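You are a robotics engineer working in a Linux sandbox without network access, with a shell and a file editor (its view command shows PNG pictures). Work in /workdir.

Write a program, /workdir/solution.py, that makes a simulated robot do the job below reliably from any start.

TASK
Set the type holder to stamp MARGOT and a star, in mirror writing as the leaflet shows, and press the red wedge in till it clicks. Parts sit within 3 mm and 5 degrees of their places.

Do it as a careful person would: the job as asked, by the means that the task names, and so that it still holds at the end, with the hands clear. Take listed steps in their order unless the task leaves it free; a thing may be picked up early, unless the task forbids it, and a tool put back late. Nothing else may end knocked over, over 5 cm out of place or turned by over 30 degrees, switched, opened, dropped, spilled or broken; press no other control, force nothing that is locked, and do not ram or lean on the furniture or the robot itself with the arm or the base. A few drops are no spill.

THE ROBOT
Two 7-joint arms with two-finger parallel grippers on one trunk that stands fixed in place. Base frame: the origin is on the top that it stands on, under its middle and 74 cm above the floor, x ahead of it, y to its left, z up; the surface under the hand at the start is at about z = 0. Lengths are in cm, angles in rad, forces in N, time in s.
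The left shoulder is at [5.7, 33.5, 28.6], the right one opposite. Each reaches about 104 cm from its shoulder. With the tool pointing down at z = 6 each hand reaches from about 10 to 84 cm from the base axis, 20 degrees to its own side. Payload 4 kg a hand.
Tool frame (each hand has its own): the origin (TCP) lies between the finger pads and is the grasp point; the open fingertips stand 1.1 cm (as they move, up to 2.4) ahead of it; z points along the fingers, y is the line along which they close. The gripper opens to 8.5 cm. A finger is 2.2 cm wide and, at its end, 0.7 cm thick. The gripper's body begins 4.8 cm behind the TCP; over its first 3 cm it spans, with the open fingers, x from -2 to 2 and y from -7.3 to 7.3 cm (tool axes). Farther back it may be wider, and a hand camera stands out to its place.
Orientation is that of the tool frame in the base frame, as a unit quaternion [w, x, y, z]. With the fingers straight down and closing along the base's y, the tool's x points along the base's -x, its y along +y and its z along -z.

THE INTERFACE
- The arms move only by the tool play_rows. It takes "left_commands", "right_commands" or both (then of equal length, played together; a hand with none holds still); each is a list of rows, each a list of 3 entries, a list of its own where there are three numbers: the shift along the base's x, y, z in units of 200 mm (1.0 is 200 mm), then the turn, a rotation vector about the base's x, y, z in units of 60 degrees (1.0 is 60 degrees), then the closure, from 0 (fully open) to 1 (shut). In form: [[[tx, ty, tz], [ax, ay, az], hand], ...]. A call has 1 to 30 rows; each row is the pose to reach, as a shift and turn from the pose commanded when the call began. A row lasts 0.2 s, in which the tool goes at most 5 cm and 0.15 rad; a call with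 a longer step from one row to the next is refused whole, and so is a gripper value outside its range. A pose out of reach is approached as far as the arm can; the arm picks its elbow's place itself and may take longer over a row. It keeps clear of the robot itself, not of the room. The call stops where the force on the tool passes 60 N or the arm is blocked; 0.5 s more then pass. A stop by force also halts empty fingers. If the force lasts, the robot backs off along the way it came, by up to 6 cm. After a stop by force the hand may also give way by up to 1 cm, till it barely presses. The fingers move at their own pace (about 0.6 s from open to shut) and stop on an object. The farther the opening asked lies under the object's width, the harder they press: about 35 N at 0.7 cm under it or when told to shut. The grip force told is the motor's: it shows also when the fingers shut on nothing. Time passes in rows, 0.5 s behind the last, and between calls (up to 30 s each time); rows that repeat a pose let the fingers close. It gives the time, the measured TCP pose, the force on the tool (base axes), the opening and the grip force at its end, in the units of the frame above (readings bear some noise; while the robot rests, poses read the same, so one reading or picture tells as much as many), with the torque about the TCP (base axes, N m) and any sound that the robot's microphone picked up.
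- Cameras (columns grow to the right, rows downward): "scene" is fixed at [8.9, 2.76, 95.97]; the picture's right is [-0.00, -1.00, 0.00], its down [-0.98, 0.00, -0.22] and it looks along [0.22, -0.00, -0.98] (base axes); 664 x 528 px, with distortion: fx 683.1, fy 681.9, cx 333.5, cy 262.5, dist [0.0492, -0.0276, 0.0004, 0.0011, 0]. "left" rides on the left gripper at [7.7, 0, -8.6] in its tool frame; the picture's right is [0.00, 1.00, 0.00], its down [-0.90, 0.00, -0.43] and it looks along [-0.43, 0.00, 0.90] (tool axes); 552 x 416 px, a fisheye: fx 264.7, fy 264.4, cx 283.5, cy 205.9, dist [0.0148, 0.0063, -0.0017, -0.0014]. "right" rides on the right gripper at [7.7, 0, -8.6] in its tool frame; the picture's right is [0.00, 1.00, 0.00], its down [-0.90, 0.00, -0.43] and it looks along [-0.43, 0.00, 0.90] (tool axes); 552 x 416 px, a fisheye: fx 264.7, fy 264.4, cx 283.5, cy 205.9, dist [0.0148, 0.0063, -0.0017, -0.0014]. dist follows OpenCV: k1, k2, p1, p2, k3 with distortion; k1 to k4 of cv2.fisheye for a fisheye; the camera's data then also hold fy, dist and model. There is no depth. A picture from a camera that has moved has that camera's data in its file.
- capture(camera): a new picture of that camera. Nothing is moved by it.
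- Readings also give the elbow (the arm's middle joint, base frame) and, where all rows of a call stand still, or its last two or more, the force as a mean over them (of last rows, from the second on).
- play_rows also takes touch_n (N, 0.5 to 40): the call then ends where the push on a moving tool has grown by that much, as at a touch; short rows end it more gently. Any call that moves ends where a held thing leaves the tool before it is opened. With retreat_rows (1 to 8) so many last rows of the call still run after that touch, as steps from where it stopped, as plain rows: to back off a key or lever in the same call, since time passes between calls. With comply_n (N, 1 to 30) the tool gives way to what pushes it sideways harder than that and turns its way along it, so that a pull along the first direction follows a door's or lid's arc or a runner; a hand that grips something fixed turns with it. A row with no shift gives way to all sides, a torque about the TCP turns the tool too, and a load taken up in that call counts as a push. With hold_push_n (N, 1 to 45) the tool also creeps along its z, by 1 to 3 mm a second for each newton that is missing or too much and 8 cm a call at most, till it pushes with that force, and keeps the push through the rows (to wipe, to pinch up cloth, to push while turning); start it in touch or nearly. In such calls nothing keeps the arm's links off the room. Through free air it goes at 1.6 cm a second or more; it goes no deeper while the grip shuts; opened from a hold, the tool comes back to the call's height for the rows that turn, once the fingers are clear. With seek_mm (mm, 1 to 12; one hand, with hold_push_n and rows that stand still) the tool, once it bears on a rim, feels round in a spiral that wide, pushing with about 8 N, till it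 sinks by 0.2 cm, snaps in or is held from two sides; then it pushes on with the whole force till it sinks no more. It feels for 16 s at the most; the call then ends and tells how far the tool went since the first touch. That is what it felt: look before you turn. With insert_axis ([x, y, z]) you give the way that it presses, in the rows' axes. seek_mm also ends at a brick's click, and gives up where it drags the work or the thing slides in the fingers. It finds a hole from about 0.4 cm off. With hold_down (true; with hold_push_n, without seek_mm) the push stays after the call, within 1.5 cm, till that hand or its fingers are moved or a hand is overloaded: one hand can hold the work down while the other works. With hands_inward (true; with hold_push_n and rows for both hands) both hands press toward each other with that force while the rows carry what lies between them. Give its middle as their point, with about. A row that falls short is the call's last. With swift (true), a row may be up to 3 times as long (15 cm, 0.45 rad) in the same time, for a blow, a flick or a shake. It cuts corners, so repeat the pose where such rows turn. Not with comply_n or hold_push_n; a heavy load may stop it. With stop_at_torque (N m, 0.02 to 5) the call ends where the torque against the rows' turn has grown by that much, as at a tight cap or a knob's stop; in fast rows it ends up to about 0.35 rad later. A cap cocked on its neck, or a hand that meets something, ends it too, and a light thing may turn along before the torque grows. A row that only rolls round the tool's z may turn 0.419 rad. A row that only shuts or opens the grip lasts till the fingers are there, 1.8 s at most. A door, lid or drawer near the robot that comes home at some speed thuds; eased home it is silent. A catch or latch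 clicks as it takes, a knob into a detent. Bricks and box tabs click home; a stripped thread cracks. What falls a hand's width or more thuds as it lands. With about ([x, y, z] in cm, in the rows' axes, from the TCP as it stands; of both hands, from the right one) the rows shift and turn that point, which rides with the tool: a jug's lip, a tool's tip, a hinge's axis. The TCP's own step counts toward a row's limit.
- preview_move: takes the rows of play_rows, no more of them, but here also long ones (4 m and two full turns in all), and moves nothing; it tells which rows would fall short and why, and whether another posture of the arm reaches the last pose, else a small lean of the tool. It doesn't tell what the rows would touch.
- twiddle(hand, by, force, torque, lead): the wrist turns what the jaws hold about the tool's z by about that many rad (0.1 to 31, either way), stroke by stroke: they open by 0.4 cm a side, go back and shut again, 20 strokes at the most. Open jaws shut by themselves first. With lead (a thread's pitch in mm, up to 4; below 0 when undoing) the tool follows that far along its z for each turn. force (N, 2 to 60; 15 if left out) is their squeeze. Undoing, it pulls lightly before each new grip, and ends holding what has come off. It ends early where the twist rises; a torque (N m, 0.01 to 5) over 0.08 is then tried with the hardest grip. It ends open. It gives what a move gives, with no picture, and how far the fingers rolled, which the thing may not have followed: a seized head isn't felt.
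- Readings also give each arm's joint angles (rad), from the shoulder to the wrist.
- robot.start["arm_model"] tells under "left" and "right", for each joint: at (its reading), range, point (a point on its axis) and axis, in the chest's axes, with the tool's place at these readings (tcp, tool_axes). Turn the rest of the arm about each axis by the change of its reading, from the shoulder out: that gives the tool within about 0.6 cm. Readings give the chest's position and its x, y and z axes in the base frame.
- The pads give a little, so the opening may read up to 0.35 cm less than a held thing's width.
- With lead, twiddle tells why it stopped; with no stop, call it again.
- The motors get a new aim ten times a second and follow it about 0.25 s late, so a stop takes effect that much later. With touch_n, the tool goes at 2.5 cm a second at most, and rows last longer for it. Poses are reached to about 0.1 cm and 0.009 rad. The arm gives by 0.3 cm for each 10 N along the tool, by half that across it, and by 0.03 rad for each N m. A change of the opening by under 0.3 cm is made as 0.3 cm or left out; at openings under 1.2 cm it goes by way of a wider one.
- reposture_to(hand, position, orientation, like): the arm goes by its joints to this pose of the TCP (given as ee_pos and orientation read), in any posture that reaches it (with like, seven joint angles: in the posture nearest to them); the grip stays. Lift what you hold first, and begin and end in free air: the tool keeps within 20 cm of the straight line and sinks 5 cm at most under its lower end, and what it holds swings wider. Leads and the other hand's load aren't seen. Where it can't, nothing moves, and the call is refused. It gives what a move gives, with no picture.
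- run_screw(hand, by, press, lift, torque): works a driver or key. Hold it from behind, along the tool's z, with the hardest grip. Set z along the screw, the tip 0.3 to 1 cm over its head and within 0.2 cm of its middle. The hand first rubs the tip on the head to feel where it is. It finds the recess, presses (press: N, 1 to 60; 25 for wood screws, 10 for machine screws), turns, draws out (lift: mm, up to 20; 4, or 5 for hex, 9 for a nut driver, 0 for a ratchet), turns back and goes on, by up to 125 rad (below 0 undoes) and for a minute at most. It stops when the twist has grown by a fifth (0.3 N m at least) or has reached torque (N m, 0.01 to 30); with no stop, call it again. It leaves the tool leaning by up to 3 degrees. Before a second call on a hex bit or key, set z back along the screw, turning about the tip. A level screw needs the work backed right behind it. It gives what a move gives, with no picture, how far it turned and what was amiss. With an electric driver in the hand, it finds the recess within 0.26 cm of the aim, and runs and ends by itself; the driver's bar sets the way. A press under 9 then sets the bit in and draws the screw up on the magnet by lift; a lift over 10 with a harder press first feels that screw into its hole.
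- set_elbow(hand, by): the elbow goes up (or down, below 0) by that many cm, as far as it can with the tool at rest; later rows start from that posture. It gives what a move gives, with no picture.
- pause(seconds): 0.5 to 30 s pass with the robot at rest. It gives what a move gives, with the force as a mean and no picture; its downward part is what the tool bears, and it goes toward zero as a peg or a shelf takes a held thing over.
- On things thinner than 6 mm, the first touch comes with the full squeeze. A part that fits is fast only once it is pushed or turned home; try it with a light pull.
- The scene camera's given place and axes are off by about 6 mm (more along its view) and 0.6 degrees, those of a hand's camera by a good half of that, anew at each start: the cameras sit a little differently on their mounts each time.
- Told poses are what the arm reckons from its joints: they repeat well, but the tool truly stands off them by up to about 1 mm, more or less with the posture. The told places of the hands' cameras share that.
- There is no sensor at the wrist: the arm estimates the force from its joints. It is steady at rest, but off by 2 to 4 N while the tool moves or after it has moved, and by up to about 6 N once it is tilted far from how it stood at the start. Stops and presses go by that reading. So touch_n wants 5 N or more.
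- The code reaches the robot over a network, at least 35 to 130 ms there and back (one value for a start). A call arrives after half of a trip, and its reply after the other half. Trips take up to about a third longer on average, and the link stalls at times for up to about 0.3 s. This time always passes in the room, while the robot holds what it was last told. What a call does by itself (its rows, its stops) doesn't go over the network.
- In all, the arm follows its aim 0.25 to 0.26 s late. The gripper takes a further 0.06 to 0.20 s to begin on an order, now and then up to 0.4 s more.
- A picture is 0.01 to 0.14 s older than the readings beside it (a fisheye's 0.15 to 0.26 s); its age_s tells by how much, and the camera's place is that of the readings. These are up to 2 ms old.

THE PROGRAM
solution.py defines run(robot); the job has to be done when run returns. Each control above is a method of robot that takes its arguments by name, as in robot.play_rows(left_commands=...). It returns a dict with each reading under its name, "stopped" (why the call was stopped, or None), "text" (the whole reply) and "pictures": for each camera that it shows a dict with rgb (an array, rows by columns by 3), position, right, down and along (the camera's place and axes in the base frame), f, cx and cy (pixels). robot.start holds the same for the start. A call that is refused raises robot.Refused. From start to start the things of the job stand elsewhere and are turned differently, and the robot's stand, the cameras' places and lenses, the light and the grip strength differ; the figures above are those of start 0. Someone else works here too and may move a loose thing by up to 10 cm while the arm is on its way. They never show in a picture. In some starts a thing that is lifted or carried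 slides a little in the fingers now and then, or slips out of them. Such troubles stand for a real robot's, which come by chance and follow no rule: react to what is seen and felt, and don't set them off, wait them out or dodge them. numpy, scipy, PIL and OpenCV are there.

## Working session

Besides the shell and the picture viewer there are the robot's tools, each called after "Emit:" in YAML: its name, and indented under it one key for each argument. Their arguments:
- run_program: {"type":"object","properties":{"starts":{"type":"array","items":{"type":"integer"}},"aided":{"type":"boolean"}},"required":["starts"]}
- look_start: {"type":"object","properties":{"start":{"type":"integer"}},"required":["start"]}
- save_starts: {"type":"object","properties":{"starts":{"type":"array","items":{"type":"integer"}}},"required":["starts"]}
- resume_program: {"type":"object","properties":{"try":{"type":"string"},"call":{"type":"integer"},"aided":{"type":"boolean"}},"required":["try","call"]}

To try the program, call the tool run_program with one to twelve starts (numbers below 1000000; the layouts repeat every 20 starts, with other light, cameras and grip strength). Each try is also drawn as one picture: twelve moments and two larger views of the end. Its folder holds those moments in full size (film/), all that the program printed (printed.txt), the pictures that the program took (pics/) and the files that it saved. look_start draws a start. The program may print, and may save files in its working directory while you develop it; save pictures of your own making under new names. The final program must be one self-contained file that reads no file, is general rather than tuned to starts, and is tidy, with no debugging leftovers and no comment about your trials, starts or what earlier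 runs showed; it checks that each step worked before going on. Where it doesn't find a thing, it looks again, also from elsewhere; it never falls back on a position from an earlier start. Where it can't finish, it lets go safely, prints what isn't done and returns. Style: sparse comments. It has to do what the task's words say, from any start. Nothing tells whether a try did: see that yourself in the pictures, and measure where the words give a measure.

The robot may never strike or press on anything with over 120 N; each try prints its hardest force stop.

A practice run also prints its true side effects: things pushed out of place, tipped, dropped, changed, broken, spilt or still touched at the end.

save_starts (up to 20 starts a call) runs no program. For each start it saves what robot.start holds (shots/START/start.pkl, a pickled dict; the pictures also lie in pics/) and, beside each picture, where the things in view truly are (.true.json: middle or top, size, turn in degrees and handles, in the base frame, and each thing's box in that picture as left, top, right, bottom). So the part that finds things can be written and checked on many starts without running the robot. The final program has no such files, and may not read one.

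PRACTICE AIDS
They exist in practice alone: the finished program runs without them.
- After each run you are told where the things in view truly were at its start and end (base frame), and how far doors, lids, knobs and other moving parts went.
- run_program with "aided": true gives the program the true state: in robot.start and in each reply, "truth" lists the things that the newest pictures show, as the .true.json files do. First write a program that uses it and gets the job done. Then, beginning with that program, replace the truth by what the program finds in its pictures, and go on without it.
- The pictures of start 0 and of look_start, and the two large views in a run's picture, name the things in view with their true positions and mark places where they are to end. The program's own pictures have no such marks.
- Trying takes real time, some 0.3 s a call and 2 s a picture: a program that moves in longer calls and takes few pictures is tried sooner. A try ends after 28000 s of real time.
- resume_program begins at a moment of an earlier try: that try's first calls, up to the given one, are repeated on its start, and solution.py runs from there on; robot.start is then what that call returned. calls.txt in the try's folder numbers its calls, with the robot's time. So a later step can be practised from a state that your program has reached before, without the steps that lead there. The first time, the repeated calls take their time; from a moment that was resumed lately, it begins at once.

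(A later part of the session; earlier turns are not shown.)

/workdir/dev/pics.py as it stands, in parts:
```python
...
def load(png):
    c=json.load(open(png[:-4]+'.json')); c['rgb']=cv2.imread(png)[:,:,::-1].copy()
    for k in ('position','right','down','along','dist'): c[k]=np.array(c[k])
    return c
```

View /workdir/dev/a.png

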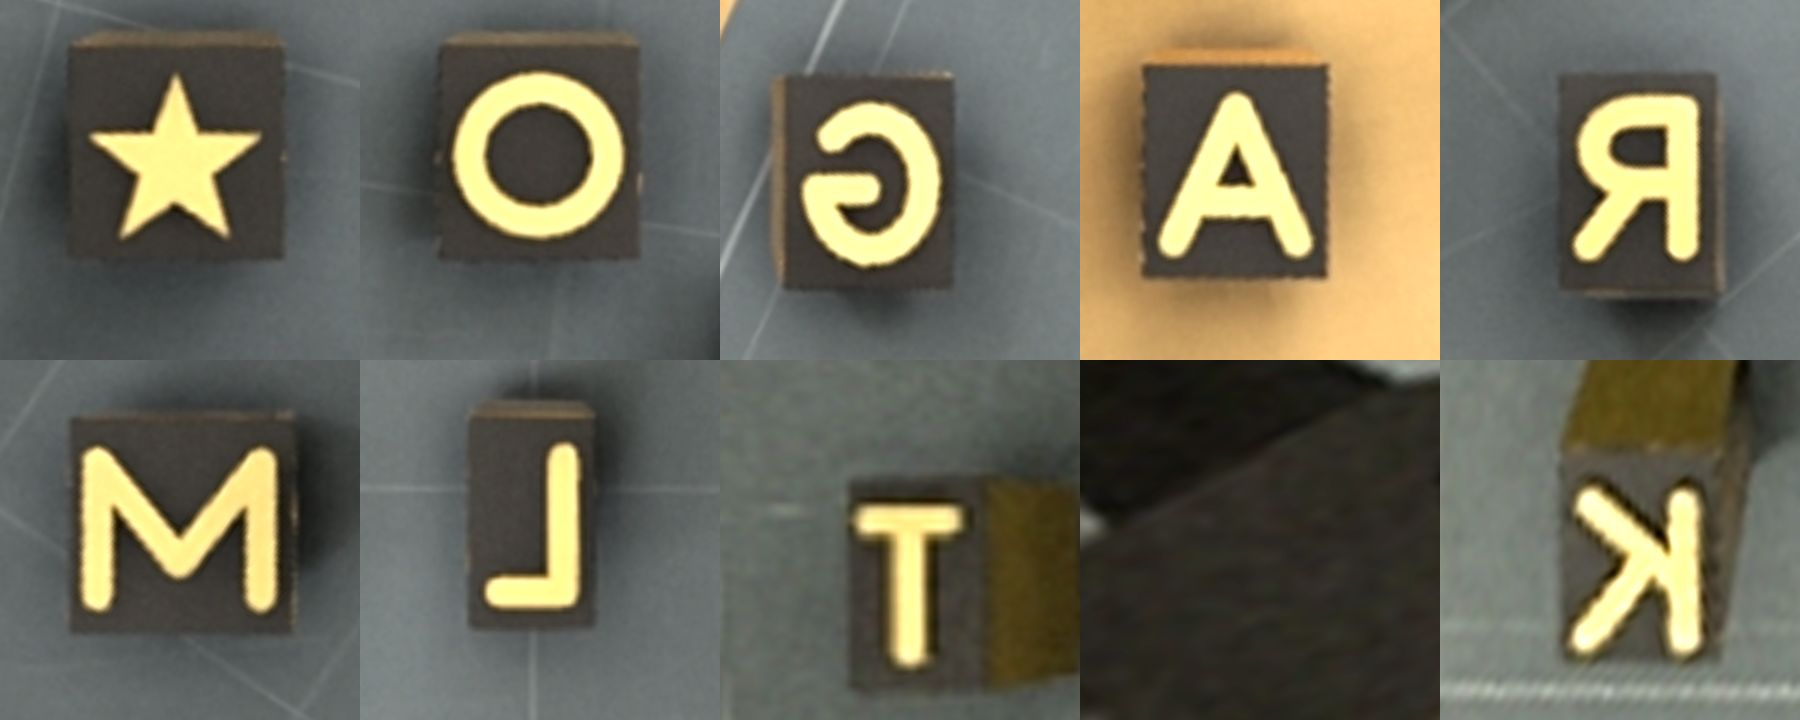

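```bash
cd /workdir; ls; ls dev runs shots | head -80; cat dev/geo.py dev/kin0.py dev/lib1.py dev/truth.py dev/pics.py
```

```text
dev
pics
runs
shots
solution.py
start0
dev:
a.png
b.png
geo.py
kin0.py
lib0.py
lib1.py
m0.png
m12.png
m18.png
m6.png
pics.py
t1.py
t2.py
truth.py

runs:
002_start1
003_start0
004_start0
005_start0
006_start0
007_start10
008_start0
009_start2
010_start2
011_start2
012_start2

shots:
0
1
10
11
12
13
14
15
16
17
18
19
2
3
4
5
6
7
8
9
import numpy as np, cv2
def project(c,P):
    P=np.asarray(P,float); d=P-np.asarray(c['position'])
    x,y,z=d@np.asarray(c['right']),d@np.asarray(c['down']),d@np.asarray(c['along'])
    k=c['dist']
    if c['model']=='fisheye':
        r=np.hypot(x,y)+1e-12; t=np.arctan2(r,z); t2=t*t
        s=t*(1+t2*(k[0]+t2*(k[1]+t2*(k[2]+t2*k[3]))))/r
        u,v=x*s,y*s
    else:
        x,y=x/z,y/z; r2=x*x+y*y; s=1+r2*(k[0]+r2*(k[1]+r2*k[4]))
        u=x*s+2*k[2]*x*y+k[3]*(r2+2*x*x); v=y*s+k[2]*(r2+2*y*y)+2*k[3]*x*y
    return np.stack([c['f']*u+c['cx'],c['fy']*v+c['cy']],-1)
def ortho(c,o,ex,ey,w,h,s):
    a=(np.arange(int(w/s))+.5)*s-w/2; b=(np.arange(int(h/s))+.5)*s-h/2
    P=np.asarray(o)+a[None,:,None]*np.asarray(ex)-b[:,None,None]*np.asarray(ey)
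    uv=project(c,P).astype(np.float32)
    return cv2.remap(c['rgb'],uv[...,0],uv[...,1],cv2.INTER_CUBIC)
import numpy as np, pickle
from scipy.spatial.transform import Rotation as Rot
from lib0 import RR
class Kin:
    def __init__(s,start,name):
        m=start['arm_model'][name]; C=np.array(start['chest axes']).T; o=np.array(start['chest position'])
        s.at=np.array(m['at']); s.rng=np.array(m['range']); s.pt=np.array(m['point'])@C.T+o; s.ax=np.array(m['axis'])@C.T
        s.ax/=np.linalg.norm(s.ax,axis=1)[:,None]
        s.tcp=C@m['tcp']+o; s.R=C@np.array(m['tool_axes']).T
    def fk(s,q):
        R=np.eye(3); t=np.zeros(3); P=[];A=[]
        for i in range(7):
            P.append(R@s.pt[i]+t); A.append(R@s.ax[i])
            Ri=Rot.from_rotvec(s.ax[i]*(q[i]-s.at[i])).as_matrix()
            t=t+R@(s.pt[i]-Ri@s.pt[i]); R=R@Ri
        return R@s.tcp+t,R@s.R,np.array(P),np.array(A)
    def jac(s,q):
        p,R,P,A=s.fk(q)
        return p,R,np.vstack([np.cross(A,p-P).T/100,A.T])
    def step(s,q,pt,Rt,w=np.ones(7),q0=None,k=0):
        for it in range(4):
            p,R,J=s.jac(q)
            e=np.r_[(pt-p)/100,Rot.from_matrix(Rt@R.T).as_rotvec()]
            Ji=(w[:,None]*J.T)@np.linalg.inv(J@(w[:,None]*J.T)+1e-6*np.eye(6))
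            dq=Ji@e
            if k and it==0: dq+=(np.eye(7)-Ji@J)@(k*(q0-q))
            q=q+dq
        return q
import numpy as np, cv2, pickle, time
from scipy.spatial.transform import Rotation as Rot
DOWN = np.diag([-1., 1., -1.])
CAM_AT = np.array([7.7, 0, -8.6])
def rz(a): return Rot.from_euler('z', a, degrees=True).as_matrix()
def ry(a): return Rot.from_euler('y', a, degrees=True).as_matrix()
def rx(a): return Rot.from_euler('x', a, degrees=True).as_matrix()
def RR(yaw,tilt): return rz(yaw)@ry(tilt)@DOWN
class Arm:
    def __init__(s, robot, name):
        s.robot=robot; s.name=name; s.read(robot.start); s.grip=0.0; s.sync(); s.yaw=0; s.tilt=0; s.angles()
    def sync(s): s.cp=s.p.copy(); s.cR=s.R.copy()
    def angles(s):
        M=s.R@DOWN; y=np.degrees(np.arctan2(-M[0,1],M[1,1])); s.yaw=s.yaw+(y-s.yaw+180)%360-180
        M=rz(-s.yaw)@M; s.tilt=np.degrees(np.arctan2(M[0,2],M[2,2]))
    def read(s, r):
        s.r=r
        s.p=np.array(r[s.name+'_ee_pos'],float)
        s.R=Rot.from_quat(r[s.name+'_orientation'],scalar_first=True).as_matrix()
        s.q=np.array(r[s.name+'_joint angles']); s.f=np.array(r[s.name+'_ft_force']); s.open=r[s.name+'_opening']
    def play(s, poses, **k):
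        rows=[[((p-s.cp)/20).tolist(),(Rot.from_matrix(R@s.cR.T).as_rotvec()/(np.pi/3)).tolist(),s.grip] for p,R in poses]
        r=s.robot.play_rows(**{s.name+'_commands':rows},**k); s.read(r)
        s.cp,s.cR=np.array(poses[-1][0],float),poses[-1][1]
        if r['stopped']: print('STOP',r['stopped']); s.sync()
        elif np.linalg.norm(s.p-s.cp)>0.6 and not k:
            print(r['text'],s.cp); raise RuntimeError('short')
        return r
    def rows(s,p,yaw,tilt,step=4.0,turn=7.5):
        d=np.array(p,float)-s.cp
        n=int(max(1,np.ceil(np.linalg.norm(d)/step),np.ceil(np.hypot(yaw-s.yaw,tilt-s.tilt)/turn)))
        return [(s.cp+d*i/n,s.yaw+(yaw-s.yaw)*i/n,s.tilt+(tilt-s.tilt)*i/n) for i in range(1,n+1)]
    def go(s,p,yaw=None,tilt=None,grip=None,step=4.0,turn=7.5,**k):
        yaw=s.yaw if yaw is None else yaw; tilt=s.tilt if tilt is None else tilt
        if grip is not None: s.grip=grip
        W=s.rows(p,yaw,tilt,step,turn)
        for i in range(0,len(W),20):
            ch=W[i:i+20]
            r=s.play([(p,RR(y,t)) for p,y,t in ch],**k); s.yaw,s.tilt=ch[-1][1:]
            if r['stopped']: s.angles(); break
        return r
    def jaws(s,g):
        s.grip=g; return s.play([(s.cp,s.cR)])
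    def cam_to(s,c,yaw,tilt,**k):
        return s.go(np.array(c)-RR(yaw,tilt)@CAM_AT,yaw,tilt,**k)
    def snap(s):
        r=s.robot.capture(camera=s.name); p=dict(r['pictures'][s.name]); p['tcp']=s.p.copy(); p['R']=s.R.copy(); p['truth']=r.get('truth'); p['open']=s.open; p['arm']=s.name
        return p
np.set_printoptions(precision=3,suppress=True,linewidth=200)
import json,pickle,numpy as np
def truth(i):
    out=[]
    for c in ('scene','left','right'):
        for t in json.load(open(f'/workdir/shots/{i}/pics/000_{c}.true.json'))['things']:
            if not any(o['name']==t['name'] and o['centre']==t['centre'] for o in out): out.append(t)
    return out
if __name__=='__main__':
  for i in range(20):
    d=pickle.load(open(f'/workdir/shots/{i}/start.pkl','rb'))
    print('---',i,'L',d['left_ee_pos'],'R',d['right_ee_pos'],'cam',d['pictures']['scene']['position'],round(d['pictures']['scene']['f']),d['pictures']['scene']['rgb'].shape, d['pictures']['left']['f'],d['pictures']['left']['rgb'].shape,d['pictures']['left'].get('model'))
    s=''
    for t in sorted(truth(i),key=lambda t:t['name']):
        n=t['name'].replace('letter ','').replace(' type','')
        if 'ring' in n: continue
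        s+=f"{n}:{t['centre'][0]},{t['centre'][1]},{t['yaw']:.0f}"+(f",T{t['tilt']}" if t['tilt'] else '')+' | '
    print(s)
import json,cv2,numpy as np
def load(png):
    c=json.load(open(png[:-4]+'.json')); c['rgb']=cv2.imread(png)[:,:,::-1].copy()
    for k in ('position','right','down','along','dist'): c[k]=np.array(c[k])
    return c
```

```bash
cd /workdir; cat solution.py; python3 -c "
import pickle
s=pickle.load(open('shots/0/start.pkl','rb'))
for k,v in s.items():
    if k=='pictures':
        for c,p in v.items(): print(c,{a:(b.shape if hasattr(b,'shape') and a=='rgb' else b) for a,b in p.items()})
    else: print(k,v)
"
```

```text
import numpy as np, cv2, pickle, time
from scipy.spatial.transform import Rotation as Rot
DOWN = np.diag([-1., 1., -1.])
CAM_AT = np.array([7.7, 0, -8.6])
def rz(a): return Rot.from_euler('z', a, degrees=True).as_matrix()
def ry(a): return Rot.from_euler('y', a, degrees=True).as_matrix()
def rx(a): return Rot.from_euler('x', a, degrees=True).as_matrix()
def RR(yaw,tilt): return rz(yaw)@ry(tilt)@DOWN
class Arm:
    def __init__(s, robot, name):
        s.robot=robot; s.name=name; s.read(robot.start); s.grip=0.0; s.sync(); s.yaw=0; s.tilt=0; s.angles()
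    def sync(s): s.cp=s.p.copy(); s.cR=s.R.copy()
    def angles(s):
        M=s.R@DOWN; y=np.degrees(np.arctan2(-M[0,1],M[1,1])); s.yaw=s.yaw+(y-s.yaw+180)%360-180
        M=rz(-s.yaw)@M; s.tilt=np.degrees(np.arctan2(M[0,2],M[2,2]))
    def read(s, r):
        s.r=r
        s.p=np.array(r[s.name+'_ee_pos'],float)
        s.R=Rot.from_quat(r[s.name+'_orientation'],scalar_first=True).as_matrix()
        s.q=np.array(r[s.name+'_joint angles']); s.f=np.array(r[s.name+'_ft_force']); s.open=r[s.name+'_opening']
    def play(s, poses, **k):
        rows=[[((p-s.cp)/20).tolist(),(Rot.from_matrix(R@s.cR.T).as_rotvec()/(np.pi/3)).tolist(),s.grip] for p,R in poses]
        r=s.robot.play_rows(**{s.name+'_commands':rows},**k); s.read(r)
        s.cp,s.cR=np.array(poses[-1][0],float),poses[-1][1]
        if r['stopped']: print('STOP',r['stopped']); s.sync()
        elif np.linalg.norm(s.p-s.cp)>0.6 and not k:
            print(r['text'],s.cp); raise RuntimeError('short')
        return r
    def rows(s,p,yaw,tilt,step=4.0,turn=7.5):
        d=np.array(p,float)-s.cp
        n=int(max(1,np.ceil(np.linalg.norm(d)/step),np.ceil(np.hypot(yaw-s.yaw,tilt-s.tilt)/turn)))
        return [(s.cp+d*i/n,s.yaw+(yaw-s.yaw)*i/n,s.tilt+(tilt-s.tilt)*i/n) for i in range(1,n+1)]
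    def go(s,p,yaw=None,tilt=None,grip=None,step=4.0,turn=7.5,**k):
        yaw=s.yaw if yaw is None else yaw; tilt=s.tilt if tilt is None else tilt
        if grip is not None: s.grip=grip
        W=s.rows(p,yaw,tilt,step,turn)
        for i in range(0,len(W),20):
            ch=W[i:i+20]
            r=s.play([(p,RR(y,t)) for p,y,t in ch],**k); s.yaw,s.tilt=ch[-1][1:]
            if r['stopped']: s.angles(); break
        return r
    def jaws(s,g):
        s.grip=g; return s.play([(s.cp,s.cR)])
    def cam_to(s,c,yaw,tilt,**k):
        return s.go(np.array(c)-RR(yaw,tilt)@CAM_AT,yaw,tilt,**k)
    def snap(s):
        r=s.robot.capture(camera=s.name); p=dict(r['pictures'][s.name]); p['tcp']=s.p.copy(); p['R']=s.R.copy(); p['truth']=r.get('truth'); p['open']=s.open; p['arm']=s.name
        return p
np.set_printoptions(precision=3,suppress=True,linewidth=200)
def run(robot):
    a=Arm(robot,'left'); a.yaw=88; a.angles(); a.grip=0.78
    a.cp=np.array([35.0,-7.33,4.0])
    def tr():
        p=a.snap(); print([(x['name'],x['centre'],x['yaw'],x['tilt'],x['foot_top_z']) for x in p['truth'] if 'wedge' in x['name']])
    def go(z,x=35):
        r=a.go([x,-7.33,z],step=.2,swift=False); print(z,a.p,a.f,a.open,{k:v for k,v in r.items() if 'heard' in k})
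    go(3.4); tr(); go(4.2); tr()
    a.jaws(0.5); print(a.r.get('heard')); tr(); robot.pause(seconds=2); tr()
    a.jaws(0.78)
    for z in (4.4,4.5,4.6,4.7,4.8,5.0): go(z); tr()
    go(4.6); a.jaws(0.5); go(7); tr(); a.jaws(1.0)
    a.go([35,-7.33,5.8],step=.4)
    for z in (5.2,5.0,4.8,4.6): go(z); 
    tr(); go(6); tr()
stopped None
text clock: 0.0
left_ee_pos: [41.41, 19.96, 33.63]
left_orientation: [0.0, 0.0, 1.0, 0.0]
left_ft_force: [0.0, 0.0, 0.0]
left_moment: [0.0, 0.0, 0.0]
left_opening: 8.53
left_finger_force: 0.1
left_joint angles: [-0.489, 0.347, -1.157, 1.56, 0.319, 1.443, 2.452]
left_elbow: [17.69, 40.31, 68.41]
right_ee_pos: [42.07, -18.54, 33.72]
right_orientation: [0.0, 0.0, 1.0, 0.0]
right_ft_force: [0.0, 0.0, 0.0]
right_moment: [0.0, 0.0, 0.0]
right_opening: 8.53
right_finger_force: 0.1
right_joint angles: [-0.248, 0.279, -0.829, 1.529, 0.206, 1.424, 2.55]
right_elbow: [16.6, -36.4, 69.18]
chest position: [-0.02, 0.01, 28.58]
chest axes: [[1.0, 0.0004, 0.0], [-0.0004, 1.0, 0.0], [0.0, 0.0, 1.0]]
clock 0.0
left_ee_pos [41.41, 19.96, 33.63]
left_orientation [0.0, 0.0, 1.0, 0.0]
left_ft_force [0.0, 0.0, 0.0]
left_moment [0.0, 0.0, 0.0]
left_opening 8.53
left_finger_force 0.1
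left_joint angles [-0.489, 0.347, -1.157, 1.56, 0.319, 1.443, 2.452]
left_elbow [17.69, 40.31, 68.41]
right_ee_pos [42.07, -18.54, 33.72]
right_orientation [0.0, 0.0, 1.0, 0.0]
right_ft_force [0.0, 0.0, 0.0]
right_moment [0.0, 0.0, 0.0]
right_opening 8.53
right_finger_force 0.1
right_joint angles [-0.248, 0.279, -0.829, 1.529, 0.206, 1.424, 2.55]
right_elbow [16.6, -36.4, 69.18]
chest position [-0.02, 0.01, 28.58]
chest axes [[1.0, 0.0004, 0.0], [-0.0004, 1.0, 0.0], [0.0, 0.0, 1.0]]
scene {'position': array([ 8.9 ,  2.76, 95.97]), 'right': array([-0.0023, -1.    ,  0.    ]), 'down': array([-0.9753,  0.0023, -0.2208]), 'along': array([ 2.208e-01, -5.000e-04, -9.753e-01]), 'f': 683.1, 'cx': 333.5, 'cy': 262.5, 'fy': 681.9, 'dist': array([ 0.0492, -0.0276,  0.0004,  0.0011,  0.    ]), 'model': 'radial', 'age_s': 0.082, 'rgb': (528, 664, 3)}
right {'position': array([ 34.39, -18.53,  42.36]), 'right': array([-1.9e-03,  1.0e+00, -3.0e-04]), 'down': array([0.9025, 0.0018, 0.4307]), 'along': array([ 4.307e-01,  5.000e-04, -9.025e-01]), 'f': 264.7, 'cx': 283.5, 'cy': 205.9, 'fy': 264.4, 'dist': array([ 0.0148,  0.0063, -0.0017, -0.0014]), 'model': 'fisheye', 'age_s': 0.17, 'rgb': (416, 552, 3)}
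left {'position': array([33.72, 20.01, 42.25]), 'right': array([-1.6e-03,  1.0e+00, -8.0e-04]), 'down': array([0.9022, 0.0018, 0.4314]), 'along': array([ 4.314e-01, -1.000e-04, -9.022e-01]), 'f': 264.7, 'cx': 283.5, 'cy': 205.9, 'fy': 264.4, 'dist': array([ 0.0148,  0.0063, -0.0017, -0.0014]), 'model': 'fisheye', 'age_s': 0.167, 'rgb': (416, 552, 3)}
arm_model {'left': {'at': [-0.48834, 0.3468, -1.15803, 1.56032, 0.31957, 1.44356, 2.45306], 'range': [[-3.05433, 3.05433], [-2.19911, 2.19911], [-3.05433, 3.05433], [0.03491, 2.53073], [-3.05433, 3.05433], [-2.04204, 2.04204], [-3.05433, 3.05433]], 'point': [[6.0, 33.0, -12.83], [5.75, 33.47, 0.0], [11.76, 37.39, 19.79], [17.71, 40.27, 39.77], [33.32, 26.65, 37.33], [41.42, 19.96, 35.99], [41.42, 19.94, 19.25]], 'axis': [[0.0, 0.0, -1.0], [-0.4692, 0.8831, 0.0], [0.3002, 0.1595, 0.9405], [0.5725, 0.7585, -0.3114], [0.7661, -0.6302, -0.1265], [0.6353, 0.7722, 0.0004], [0.0006, 0.0, -1.0]], 'slides': [False, False, False, False, False, False, False], 'tcp': [41.43, 19.94, 5.04], 'tool_axes': [[-1.0, -0.0001, -0.0006], [-0.0001, 1.0, 0.0], [0.0006, 0.0, -1.0]]}, 'right': {'at': [-0.24784, 0.27925, -0.82886, 1.52926, 0.20665, 1.42401, 2.5501], 'range': [[-3.05433, 3.05433], [-2.19911, 2.19911], [-3.05433, 3.05433], [0.03491, 2.53073], [-3.05433, 3.05433], [-2.04204, 2.04204], [-3.05433, 3.05433]], 'point': [[6.0, -33.0, -12.83], [5.87, -33.52, 0.0], [11.33, -35.56, 20.23], [16.62, -36.46, 40.58], [33.4, -24.42, 37.66], [42.09, -18.56, 36.11], [42.08, -18.54, 19.37]], 'axis': [[0.0, 0.0, 1.0], [0.2453, 0.9694, 0.0], [-0.2673, 0.0676, -0.9613], [-0.5212, 0.8289, 0.2032], [-0.8209, -0.5521, 0.1462], [-0.558, 0.8298, 0.0003], [0.0001, -0.0003, 1.0]], 'slides': [False, False, False, False, False, False, False], 'tcp': [42.07, -18.53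, 5.16], 'tool_axes': [[-1.0, -0.0004, 0.0001], [-0.0004, 1.0, 0.0003], [-0.0001, 0.0003, -1.0]]}}
```

View /workdir/start0/pics/000_scene.png

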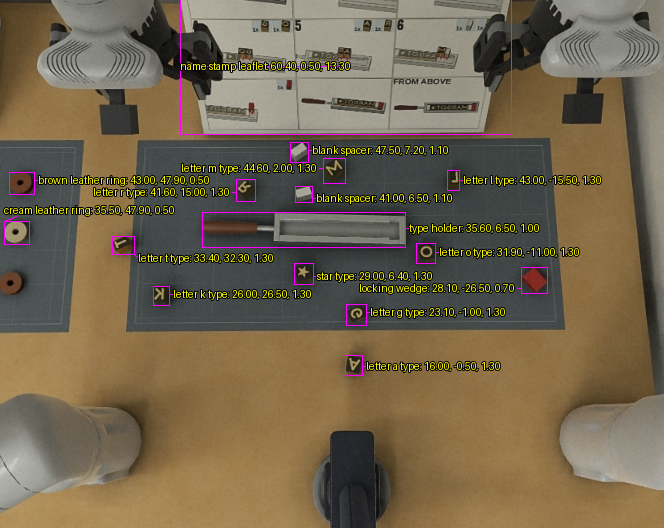

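```bash
cd /workdir/dev; python3 truth.py
```

```text
--- 0 L [41.41, 19.96, 33.63] R [42.07, -18.54, 33.72] cam [ 8.9   2.76 95.97] 683 (528, 664, 3) 264.7 (416, 552, 3) fisheye
blank spacer:47.5,7.2,35 | blank spacer:41.0,6.5,-163 | a:16.0,-0.5,78 | g:23.1,-1.0,24 | k:26.0,26.5,-90 | l:43.0,-15.5,-90 | m:44.6,2.0,-56 | o:31.9,-11.0,98 | r:41.6,15.0,49 | t:33.4,32.3,26 | locking wedge:28.1,-26.5,-51,T90 | name stamp leaflet:60.4,0.5,-90 | star:29.0,6.4,105 | type holder:35.6,6.5,-92 | 
--- 1 L [42.06, 18.58, 30.69] R [43.01, -16.19, 32.42] cam [  3.79 -13.05 100.77] 652 (528, 664, 3) 264.7 (416, 552, 3) fisheye
blank spacer:47.3,15.2,-74 | blank spacer:39.0,-29.7,56 | a:20.5,8.9,27 | g:38.3,25.8,21 | k:26.0,26.5,-90 | l:43.0,-15.5,-90 | m:18.5,18.8,30 | o:24.9,7.2,-33 | r:38.0,32.7,160 | t:41.4,-3.9,-78 | locking wedge:18.7,-14.6,121,T90 | name stamp leaflet:60.4,0.5,-90 | star:46.8,-24.5,-160 | type holder:32.9,-1.5,82 | 
--- 2 L [46.57, 28.05, 33.63] R [42.08, -18.4, 30.82] cam [10.69 29.95 94.64] 606 (528, 664, 3) 264.7 (416, 552, 3) fisheye
blank spacer:36.4,31.5,104 | blank spacer:25.2,-28.8,75 | a:20.9,-3.1,-142 | g:26.3,14.7,-52 | k:26.0,26.5,-90 | l:43.0,-15.5,-90 | m:42.1,15.9,-151 | o:29.5,5.8,-34 | r:42.8,2.9,-147 | t:26.9,-9.2,-95 | locking wedge:26.3,-2.6,86,T90 | name stamp leaflet:59.4,-1.4,-89 | star:23.4,-17.9,55 | type holder:35.0,5.8,-90 | 
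--- 3 L [54.34, -0.29, 34.28] R [41.09, -47.33, 28.64] cam [  3.87   9.34 103.35] 540 (528, 664, 3) 264.7 (416, 552, 3) fisheye
blank spacer:25.1,10.1,-178 | blank spacer:23.2,-5.1,-154 | a:46.3,-43.5,40 | g:17.3,8.4,146 | l:43.0,-25.5,-90 | m:41.2,23.7,168 | o:21.4,-21.0,-167 | r:15.1,-15.0,-68 | t:53.7,12.9,-35 | locking wedge:17.3,-30.6,53,T90 | name stamp leaflet:57.5,-13.2,-88 | star:26.5,-31.6,-61 | type holder:29.8,-7.8,82 | 
--- 4 L [53.78, -7.7, 28.9] R [38.73, -49.31, 26.15] cam [ -4.53 -14.62  98.73] 535 (528, 664, 3) 264.7 (416, 552, 3) fisheye
blank spacer:34.2,-4.8,-162 | blank spacer:22.5,2.0,8 | a:16.9,-39.3,-179 | g:19.0,20.0,-166 | l:33.0,-30.5,-90 | m:44.1,3.8,-125 | o:17.4,-50.2,-75 | r:12.0,-3.9,-177 | t:5.0,-12.9,-83 | locking wedge:4.1,-21.9,53,T90 | name stamp leaflet:48.6,-26.6,-88 | star:26.7,-39.1,-163 | type holder:23.0,-16.9,97 | 
--- 5 L [53.77, 7.93, 30.64] R [47.03, -27.17, 25.51] cam [-9.15 35.07 77.96] 598 (528, 664, 3) 264.7 (416, 552, 3) fisheye
blank spacer:38.8,-6.8,-145 | blank spacer:6.2,-14.4,140 | a:13.2,-24.5,12 | g:17.7,-7.0,157 | k:21.0,16.5,-90 | l:38.0,-25.5,-90 | m:29.7,21.3,-107 | o:24.0,-1.1,-113 | r:38.8,5.6,72 | t:19.2,0.1,119 | locking wedge:35.5,-17.8,8,T90 | name stamp leaflet:55.5,-5.9,-88 | star:30.8,-36.3,77 | type holder:30.0,-4.2,-90 | 
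--- 6 L [45.67, 5.47, 26.09] R [49.46, -37.13, 27.2] cam [ -6.33 -19.8   97.77] 498 (528, 664, 3) 264.7 (416, 552, 3) fisheye
blank spacer:19.1,4.2,-130 | blank spacer:9.9,-22.0,-21 | a:28.5,-19.2,52 | g:16.4,-0.7,74 | k:11.0,16.5,-90 | l:28.0,-25.5,-90 | m:24.1,-2.3,-93 | o:10.0,-4.8,-53 | r:15.8,11.2,107 | t:25.4,6.0,-8 | locking wedge:23.6,11.4,-33,T90 | name stamp leaflet:45.8,-9.5,-92 | star:18.3,-33.4,-5 | type holder:19.0,-10.9,4 | 
--- 7 L [42.24, 18.31, 27.84] R [40.95, -20.95, 27.74] cam [ -2.02 -10.8   91.76] 693 (528, 664, 3) 264.7 (416, 552, 3) fisheye
blank spacer:41.1,19.1,105 | blank spacer:39.2,-24.9,-58 | a:23.0,-20.2,102 | g:35.1,17.5,-83 | k:26.0,26.5,-90 | l:43.0,-15.5,-90 | m:47.0,16.9,155 | o:16.5,5.4,161 | r:28.0,17.9,-148 | t:22.6,20.2,-31 | locking wedge:36.4,-31.6,138,T90 | name stamp leaflet:61.2,-1.0,-91 | star:34.2,-16.1,-121 | type holder:35.2,-1.8,-151 | 
--- 8 L [44.55, 11.33, 27.36] R [40.63, -21.49, 32.28] cam [ -1.     6.95 100.57] 700 (528, 664, 3) 264.7 (416, 552, 3) fisheye
blank spacer:13.3,2.6,60 | blank spacer:22.9,-35.1,91 | a:23.4,-27.4,126 | g:33.1,28.8,84 | k:16.0,21.5,-90 | l:33.0,-20.5,-90 | m:37.8,18.6,80 | o:26.6,-13.1,-176 | r:38.0,-3.4,27 | t:16.8,-12.6,24 | locking wedge:10.3,-23.9,-123,T90 | name stamp leaflet:51.1,-6.7,-89 | star:10.8,-5.1,-71 | type holder:27.5,4.7,-106 | 
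--- 9 L [45.08, 9.02, 26.11] R [46.68, -33.72, 28.26] cam [-8.89 -0.89 80.64] 306 (528, 664, 3) 264.7 (416, 552, 3) fisheye
blank spacer:26.2,7.1,-112 | blank spacer:41.5,-5.5,94 | a:30.4,-1.1,-83 | g:34.4,-6.1,0 | k:26.0,21.5,-90 | l:43.0,-20.5,-90 | m:37.0,1.5,-24 | o:38.5,-14.4,140 | r:24.4,17.1,82 | t:25.5,-8.2,6 | locking wedge:42.2,10.0,146,T90 | name stamp leaflet:56.5,-1.7,-87 | star:23.5,-3.3,111 | type holder:45.3,-35.1,17 | 
--- 10 L [54.25, -3.58, 34.65] R [33.62, -48.51, 25.74] cam [ -3.68  15.37 129.47] 662 (528, 664, 3) 264.7 (416, 552, 3) fisheye
blank spacer:49.7,6.3,113 | blank spacer:46.9,1.5,136 | a:45.6,-13.2,156 | g:13.8,-7.6,34 | l:43.0,-30.5,-90 | m:21.4,7.6,-69 | o:37.1,-41.0,-36 | r:34.6,-29.0,180 | t:20.0,-26.2,-11 | locking wedge:21.9,1.8,122,T90 | name stamp leaflet:60.1,-17.9,-91 | star:42.3,-44.1,113 | type holder:34.2,-6.6,-113 | 
--- 11 L [38.3, 25.46, 33.18] R [44.16, -12.81, 30.7] cam [-15.03  33.7  124.41] 700 (528, 664, 3) 264.7 (416, 552, 3) fisheye
blank spacer:31.0,24.7,-113 | blank spacer:15.3,-22.8,119 | a:38.5,-11.3,102 | g:4.2,7.2,150 | k:21.0,26.5,-90 | l:38.0,-15.5,-90 | m:36.8,21.0,177 | o:34.0,-23.9,-152 | r:23.7,32.0,-117 | t:24.6,20.5,90 | locking wedge:40.6,10.3,150,T90 | name stamp leaflet:55.8,2.2,-89 | star:24.0,-25.4,104 | type holder:21.5,3.3,135 | 
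--- 12 L [42.18, 18.29, 27.18] R [42.42, -17.86, 27.71] cam [ 2.27 -6.22 94.68] 631 (528, 664, 3) 264.7 (416, 552, 3) fisheye
blank spacer:47.8,1.1,149 | blank spacer:35.8,-21.8,40 | a:16.4,-18.2,90 | g:44.3,30.1,-2 | k:26.0,26.5,-90 | l:43.0,-15.5,-90 | m:34.1,16.8,171 | o:35.1,-9.7,-86 | r:33.5,-15.4,-119 | t:23.2,9.1,62 | locking wedge:46.8,-6.5,-87,T90 | name stamp leaflet:60.8,-1.1,-90 | star:37.6,6.5,162 | type holder:28.3,-0.6,172 | 
--- 13 L [41.38, 20.11, 29.62] R [48.74, -24.02, 27.32] cam [17.75 76.3  35.83] 700 (528, 664, 3) 264.7 (416, 552, 3) fisheye
blank spacer:22.3,10.0,-173 | blank spacer:41.4,-3.4,-156 | a:41.0,2.7,35 | g:27.4,-8.7,-2 | k:26.0,21.5,-90 | l:43.0,-20.5,-90 | m:52.4,17.2,-129 | o:33.8,-24.8,-34 | r:21.3,-6.6,-157 | t:28.3,16.1,-15 | locking wedge:12.5,3.1,-94,T90 | name stamp leaflet:59.1,-15.1,-96 | star:28.0,-0.1,-180 | type holder:34.6,-0.6,86 | 
--- 14 L [42.93, 16.52, 31.37] R [49.77, -21.86, 24.98] cam [ 0.66 20.44 99.  ] 607 (528, 664, 3) 264.7 (416, 552, 3) fisheye
blank spacer:21.2,4.6,13 | blank spacer:7.5,-18.0,-69 | a:20.6,-16.2,30 | g:8.3,0.7,173 | k:16.0,26.5,-90 | l:33.0,-15.5,-90 | m:33.9,-8.7,-55 | o:6.4,-13.0,-93 | r:28.2,27.5,-163 | t:36.5,24.9,71 | locking wedge:20.7,-1.7,90,T90 | name stamp leaflet:48.9,0.2,-93 | star:14.0,-2.1,13 | type holder:26.1,-0.9,-90 | 
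--- 15 L [42.72, 17.13, 27.74] R [40.98, -20.79, 30.01] cam [-4.36  5.2  99.09] 604 (528, 664, 3) 264.7 (416, 552, 3) fisheye
blank spacer:43.9,30.8,-121 | blank spacer:34.8,-17.2,157 | a:42.4,-22.2,23 | g:22.5,5.5,97 | k:26.0,26.5,-90 | l:43.0,-15.5,-90 | m:20.3,19.4,83 | o:23.0,-8.0,22 | r:28.9,15.7,-128 | t:45.7,-2.1,-173 | locking wedge:25.8,-26.6,97,T90 | name stamp leaflet:59.2,-1.7,-90 | star:17.4,-8.1,-90 | type holder:37.6,7.9,-101 | 
--- 16 L [42.38, 17.97, 33.54] R [40.44, -21.82, 27.89] cam [ 8.46 14.77 92.52] 485 (528, 664, 3) 264.7 (416, 552, 3) fisheye
blank spacer:26.3,8.9,18 | blank spacer:25.3,-1.9,124 | a:19.7,-28.0,-179 | g:17.6,-2.6,81 | k:21.0,26.5,-90 | l:38.0,-15.5,-90 | m:32.6,20.7,-6 | o:18.7,-19.2,-51 | r:23.0,17.7,-53 | t:7.0,19.0,-134 | locking wedge:42.1,-1.4,-84,T90 | name stamp leaflet:56.1,-1.0,-90 | star:30.4,-22.1,19 | type holder:33.1,2.7,-83 | 
--- 17 L [42.17, 18.37, 32.28] R [42.81, -16.78, 30.56] cam [  9.25 -12.23  95.25] 677 (528, 664, 3) 264.7 (416, 552, 3) fisheye
blank spacer:32.0,27.4,-103 | blank spacer:11.2,-17.5,154 | a:42.4,-8.4,-175 | g:34.0,22.0,68 | k:26.0,16.5,-90 | l:43.0,-25.5,-90 | m:42.5,4.5,-109 | o:29.7,3.7,66 | r:41.7,12.3,-37 | t:30.2,-28.7,139 | locking wedge:21.6,-11.3,-9,T90 | name stamp leaflet:59.4,-13.4,-92 | star:40.7,-1.5,-109 | type holder:35.0,-4.2,-90 | 
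--- 18 L [51.94, 16.04, 24.39] R [40.66, -21.47, 33.35] cam [-2.25  3.67 93.03] 532 (528, 664, 3) 264.7 (416, 552, 3) fisheye
blank spacer:18.8,4.4,-39 | blank spacer:7.5,-12.2,114 | a:40.4,5.3,-137 | g:44.6,9.7,-116 | k:26.0,26.5,-90 | l:43.0,-15.5,-90 | m:22.6,15.6,-169 | o:43.3,-21.8,72 | r:27.3,17.5,-60 | t:12.9,-7.3,-37 | locking wedge:39.9,-5.8,-166,T90 | name stamp leaflet:61.1,0.9,-91 | star:27.2,-22.3,32 | type holder:32.4,-1.5,100 | 
--- 19 L [54.27, 2.31, 33.82] R [31.52, -33.46, 33.78] cam [ 8.13  1.98 97.88] 486 (528, 664, 3) 264.7 (416, 552, 3) fisheye
blank spacer:34.8,-4.7,38 | blank spacer:41.6,-10.0,64 | a:29.8,1.0,71 | g:38.8,25.3,94 | l:38.0,-15.5,-90 | m:35.8,-9.7,161 | o:24.8,1.0,-4 | r:39.3,5.5,-65 | t:41.6,14.6,-28 | locking wedge:28.2,-21.5,16,T90 | name stamp leaflet:56.0,-0.2,-90 | star:40.7,-27.6,34 | type holder:13.9,-9.7,1 | 
```

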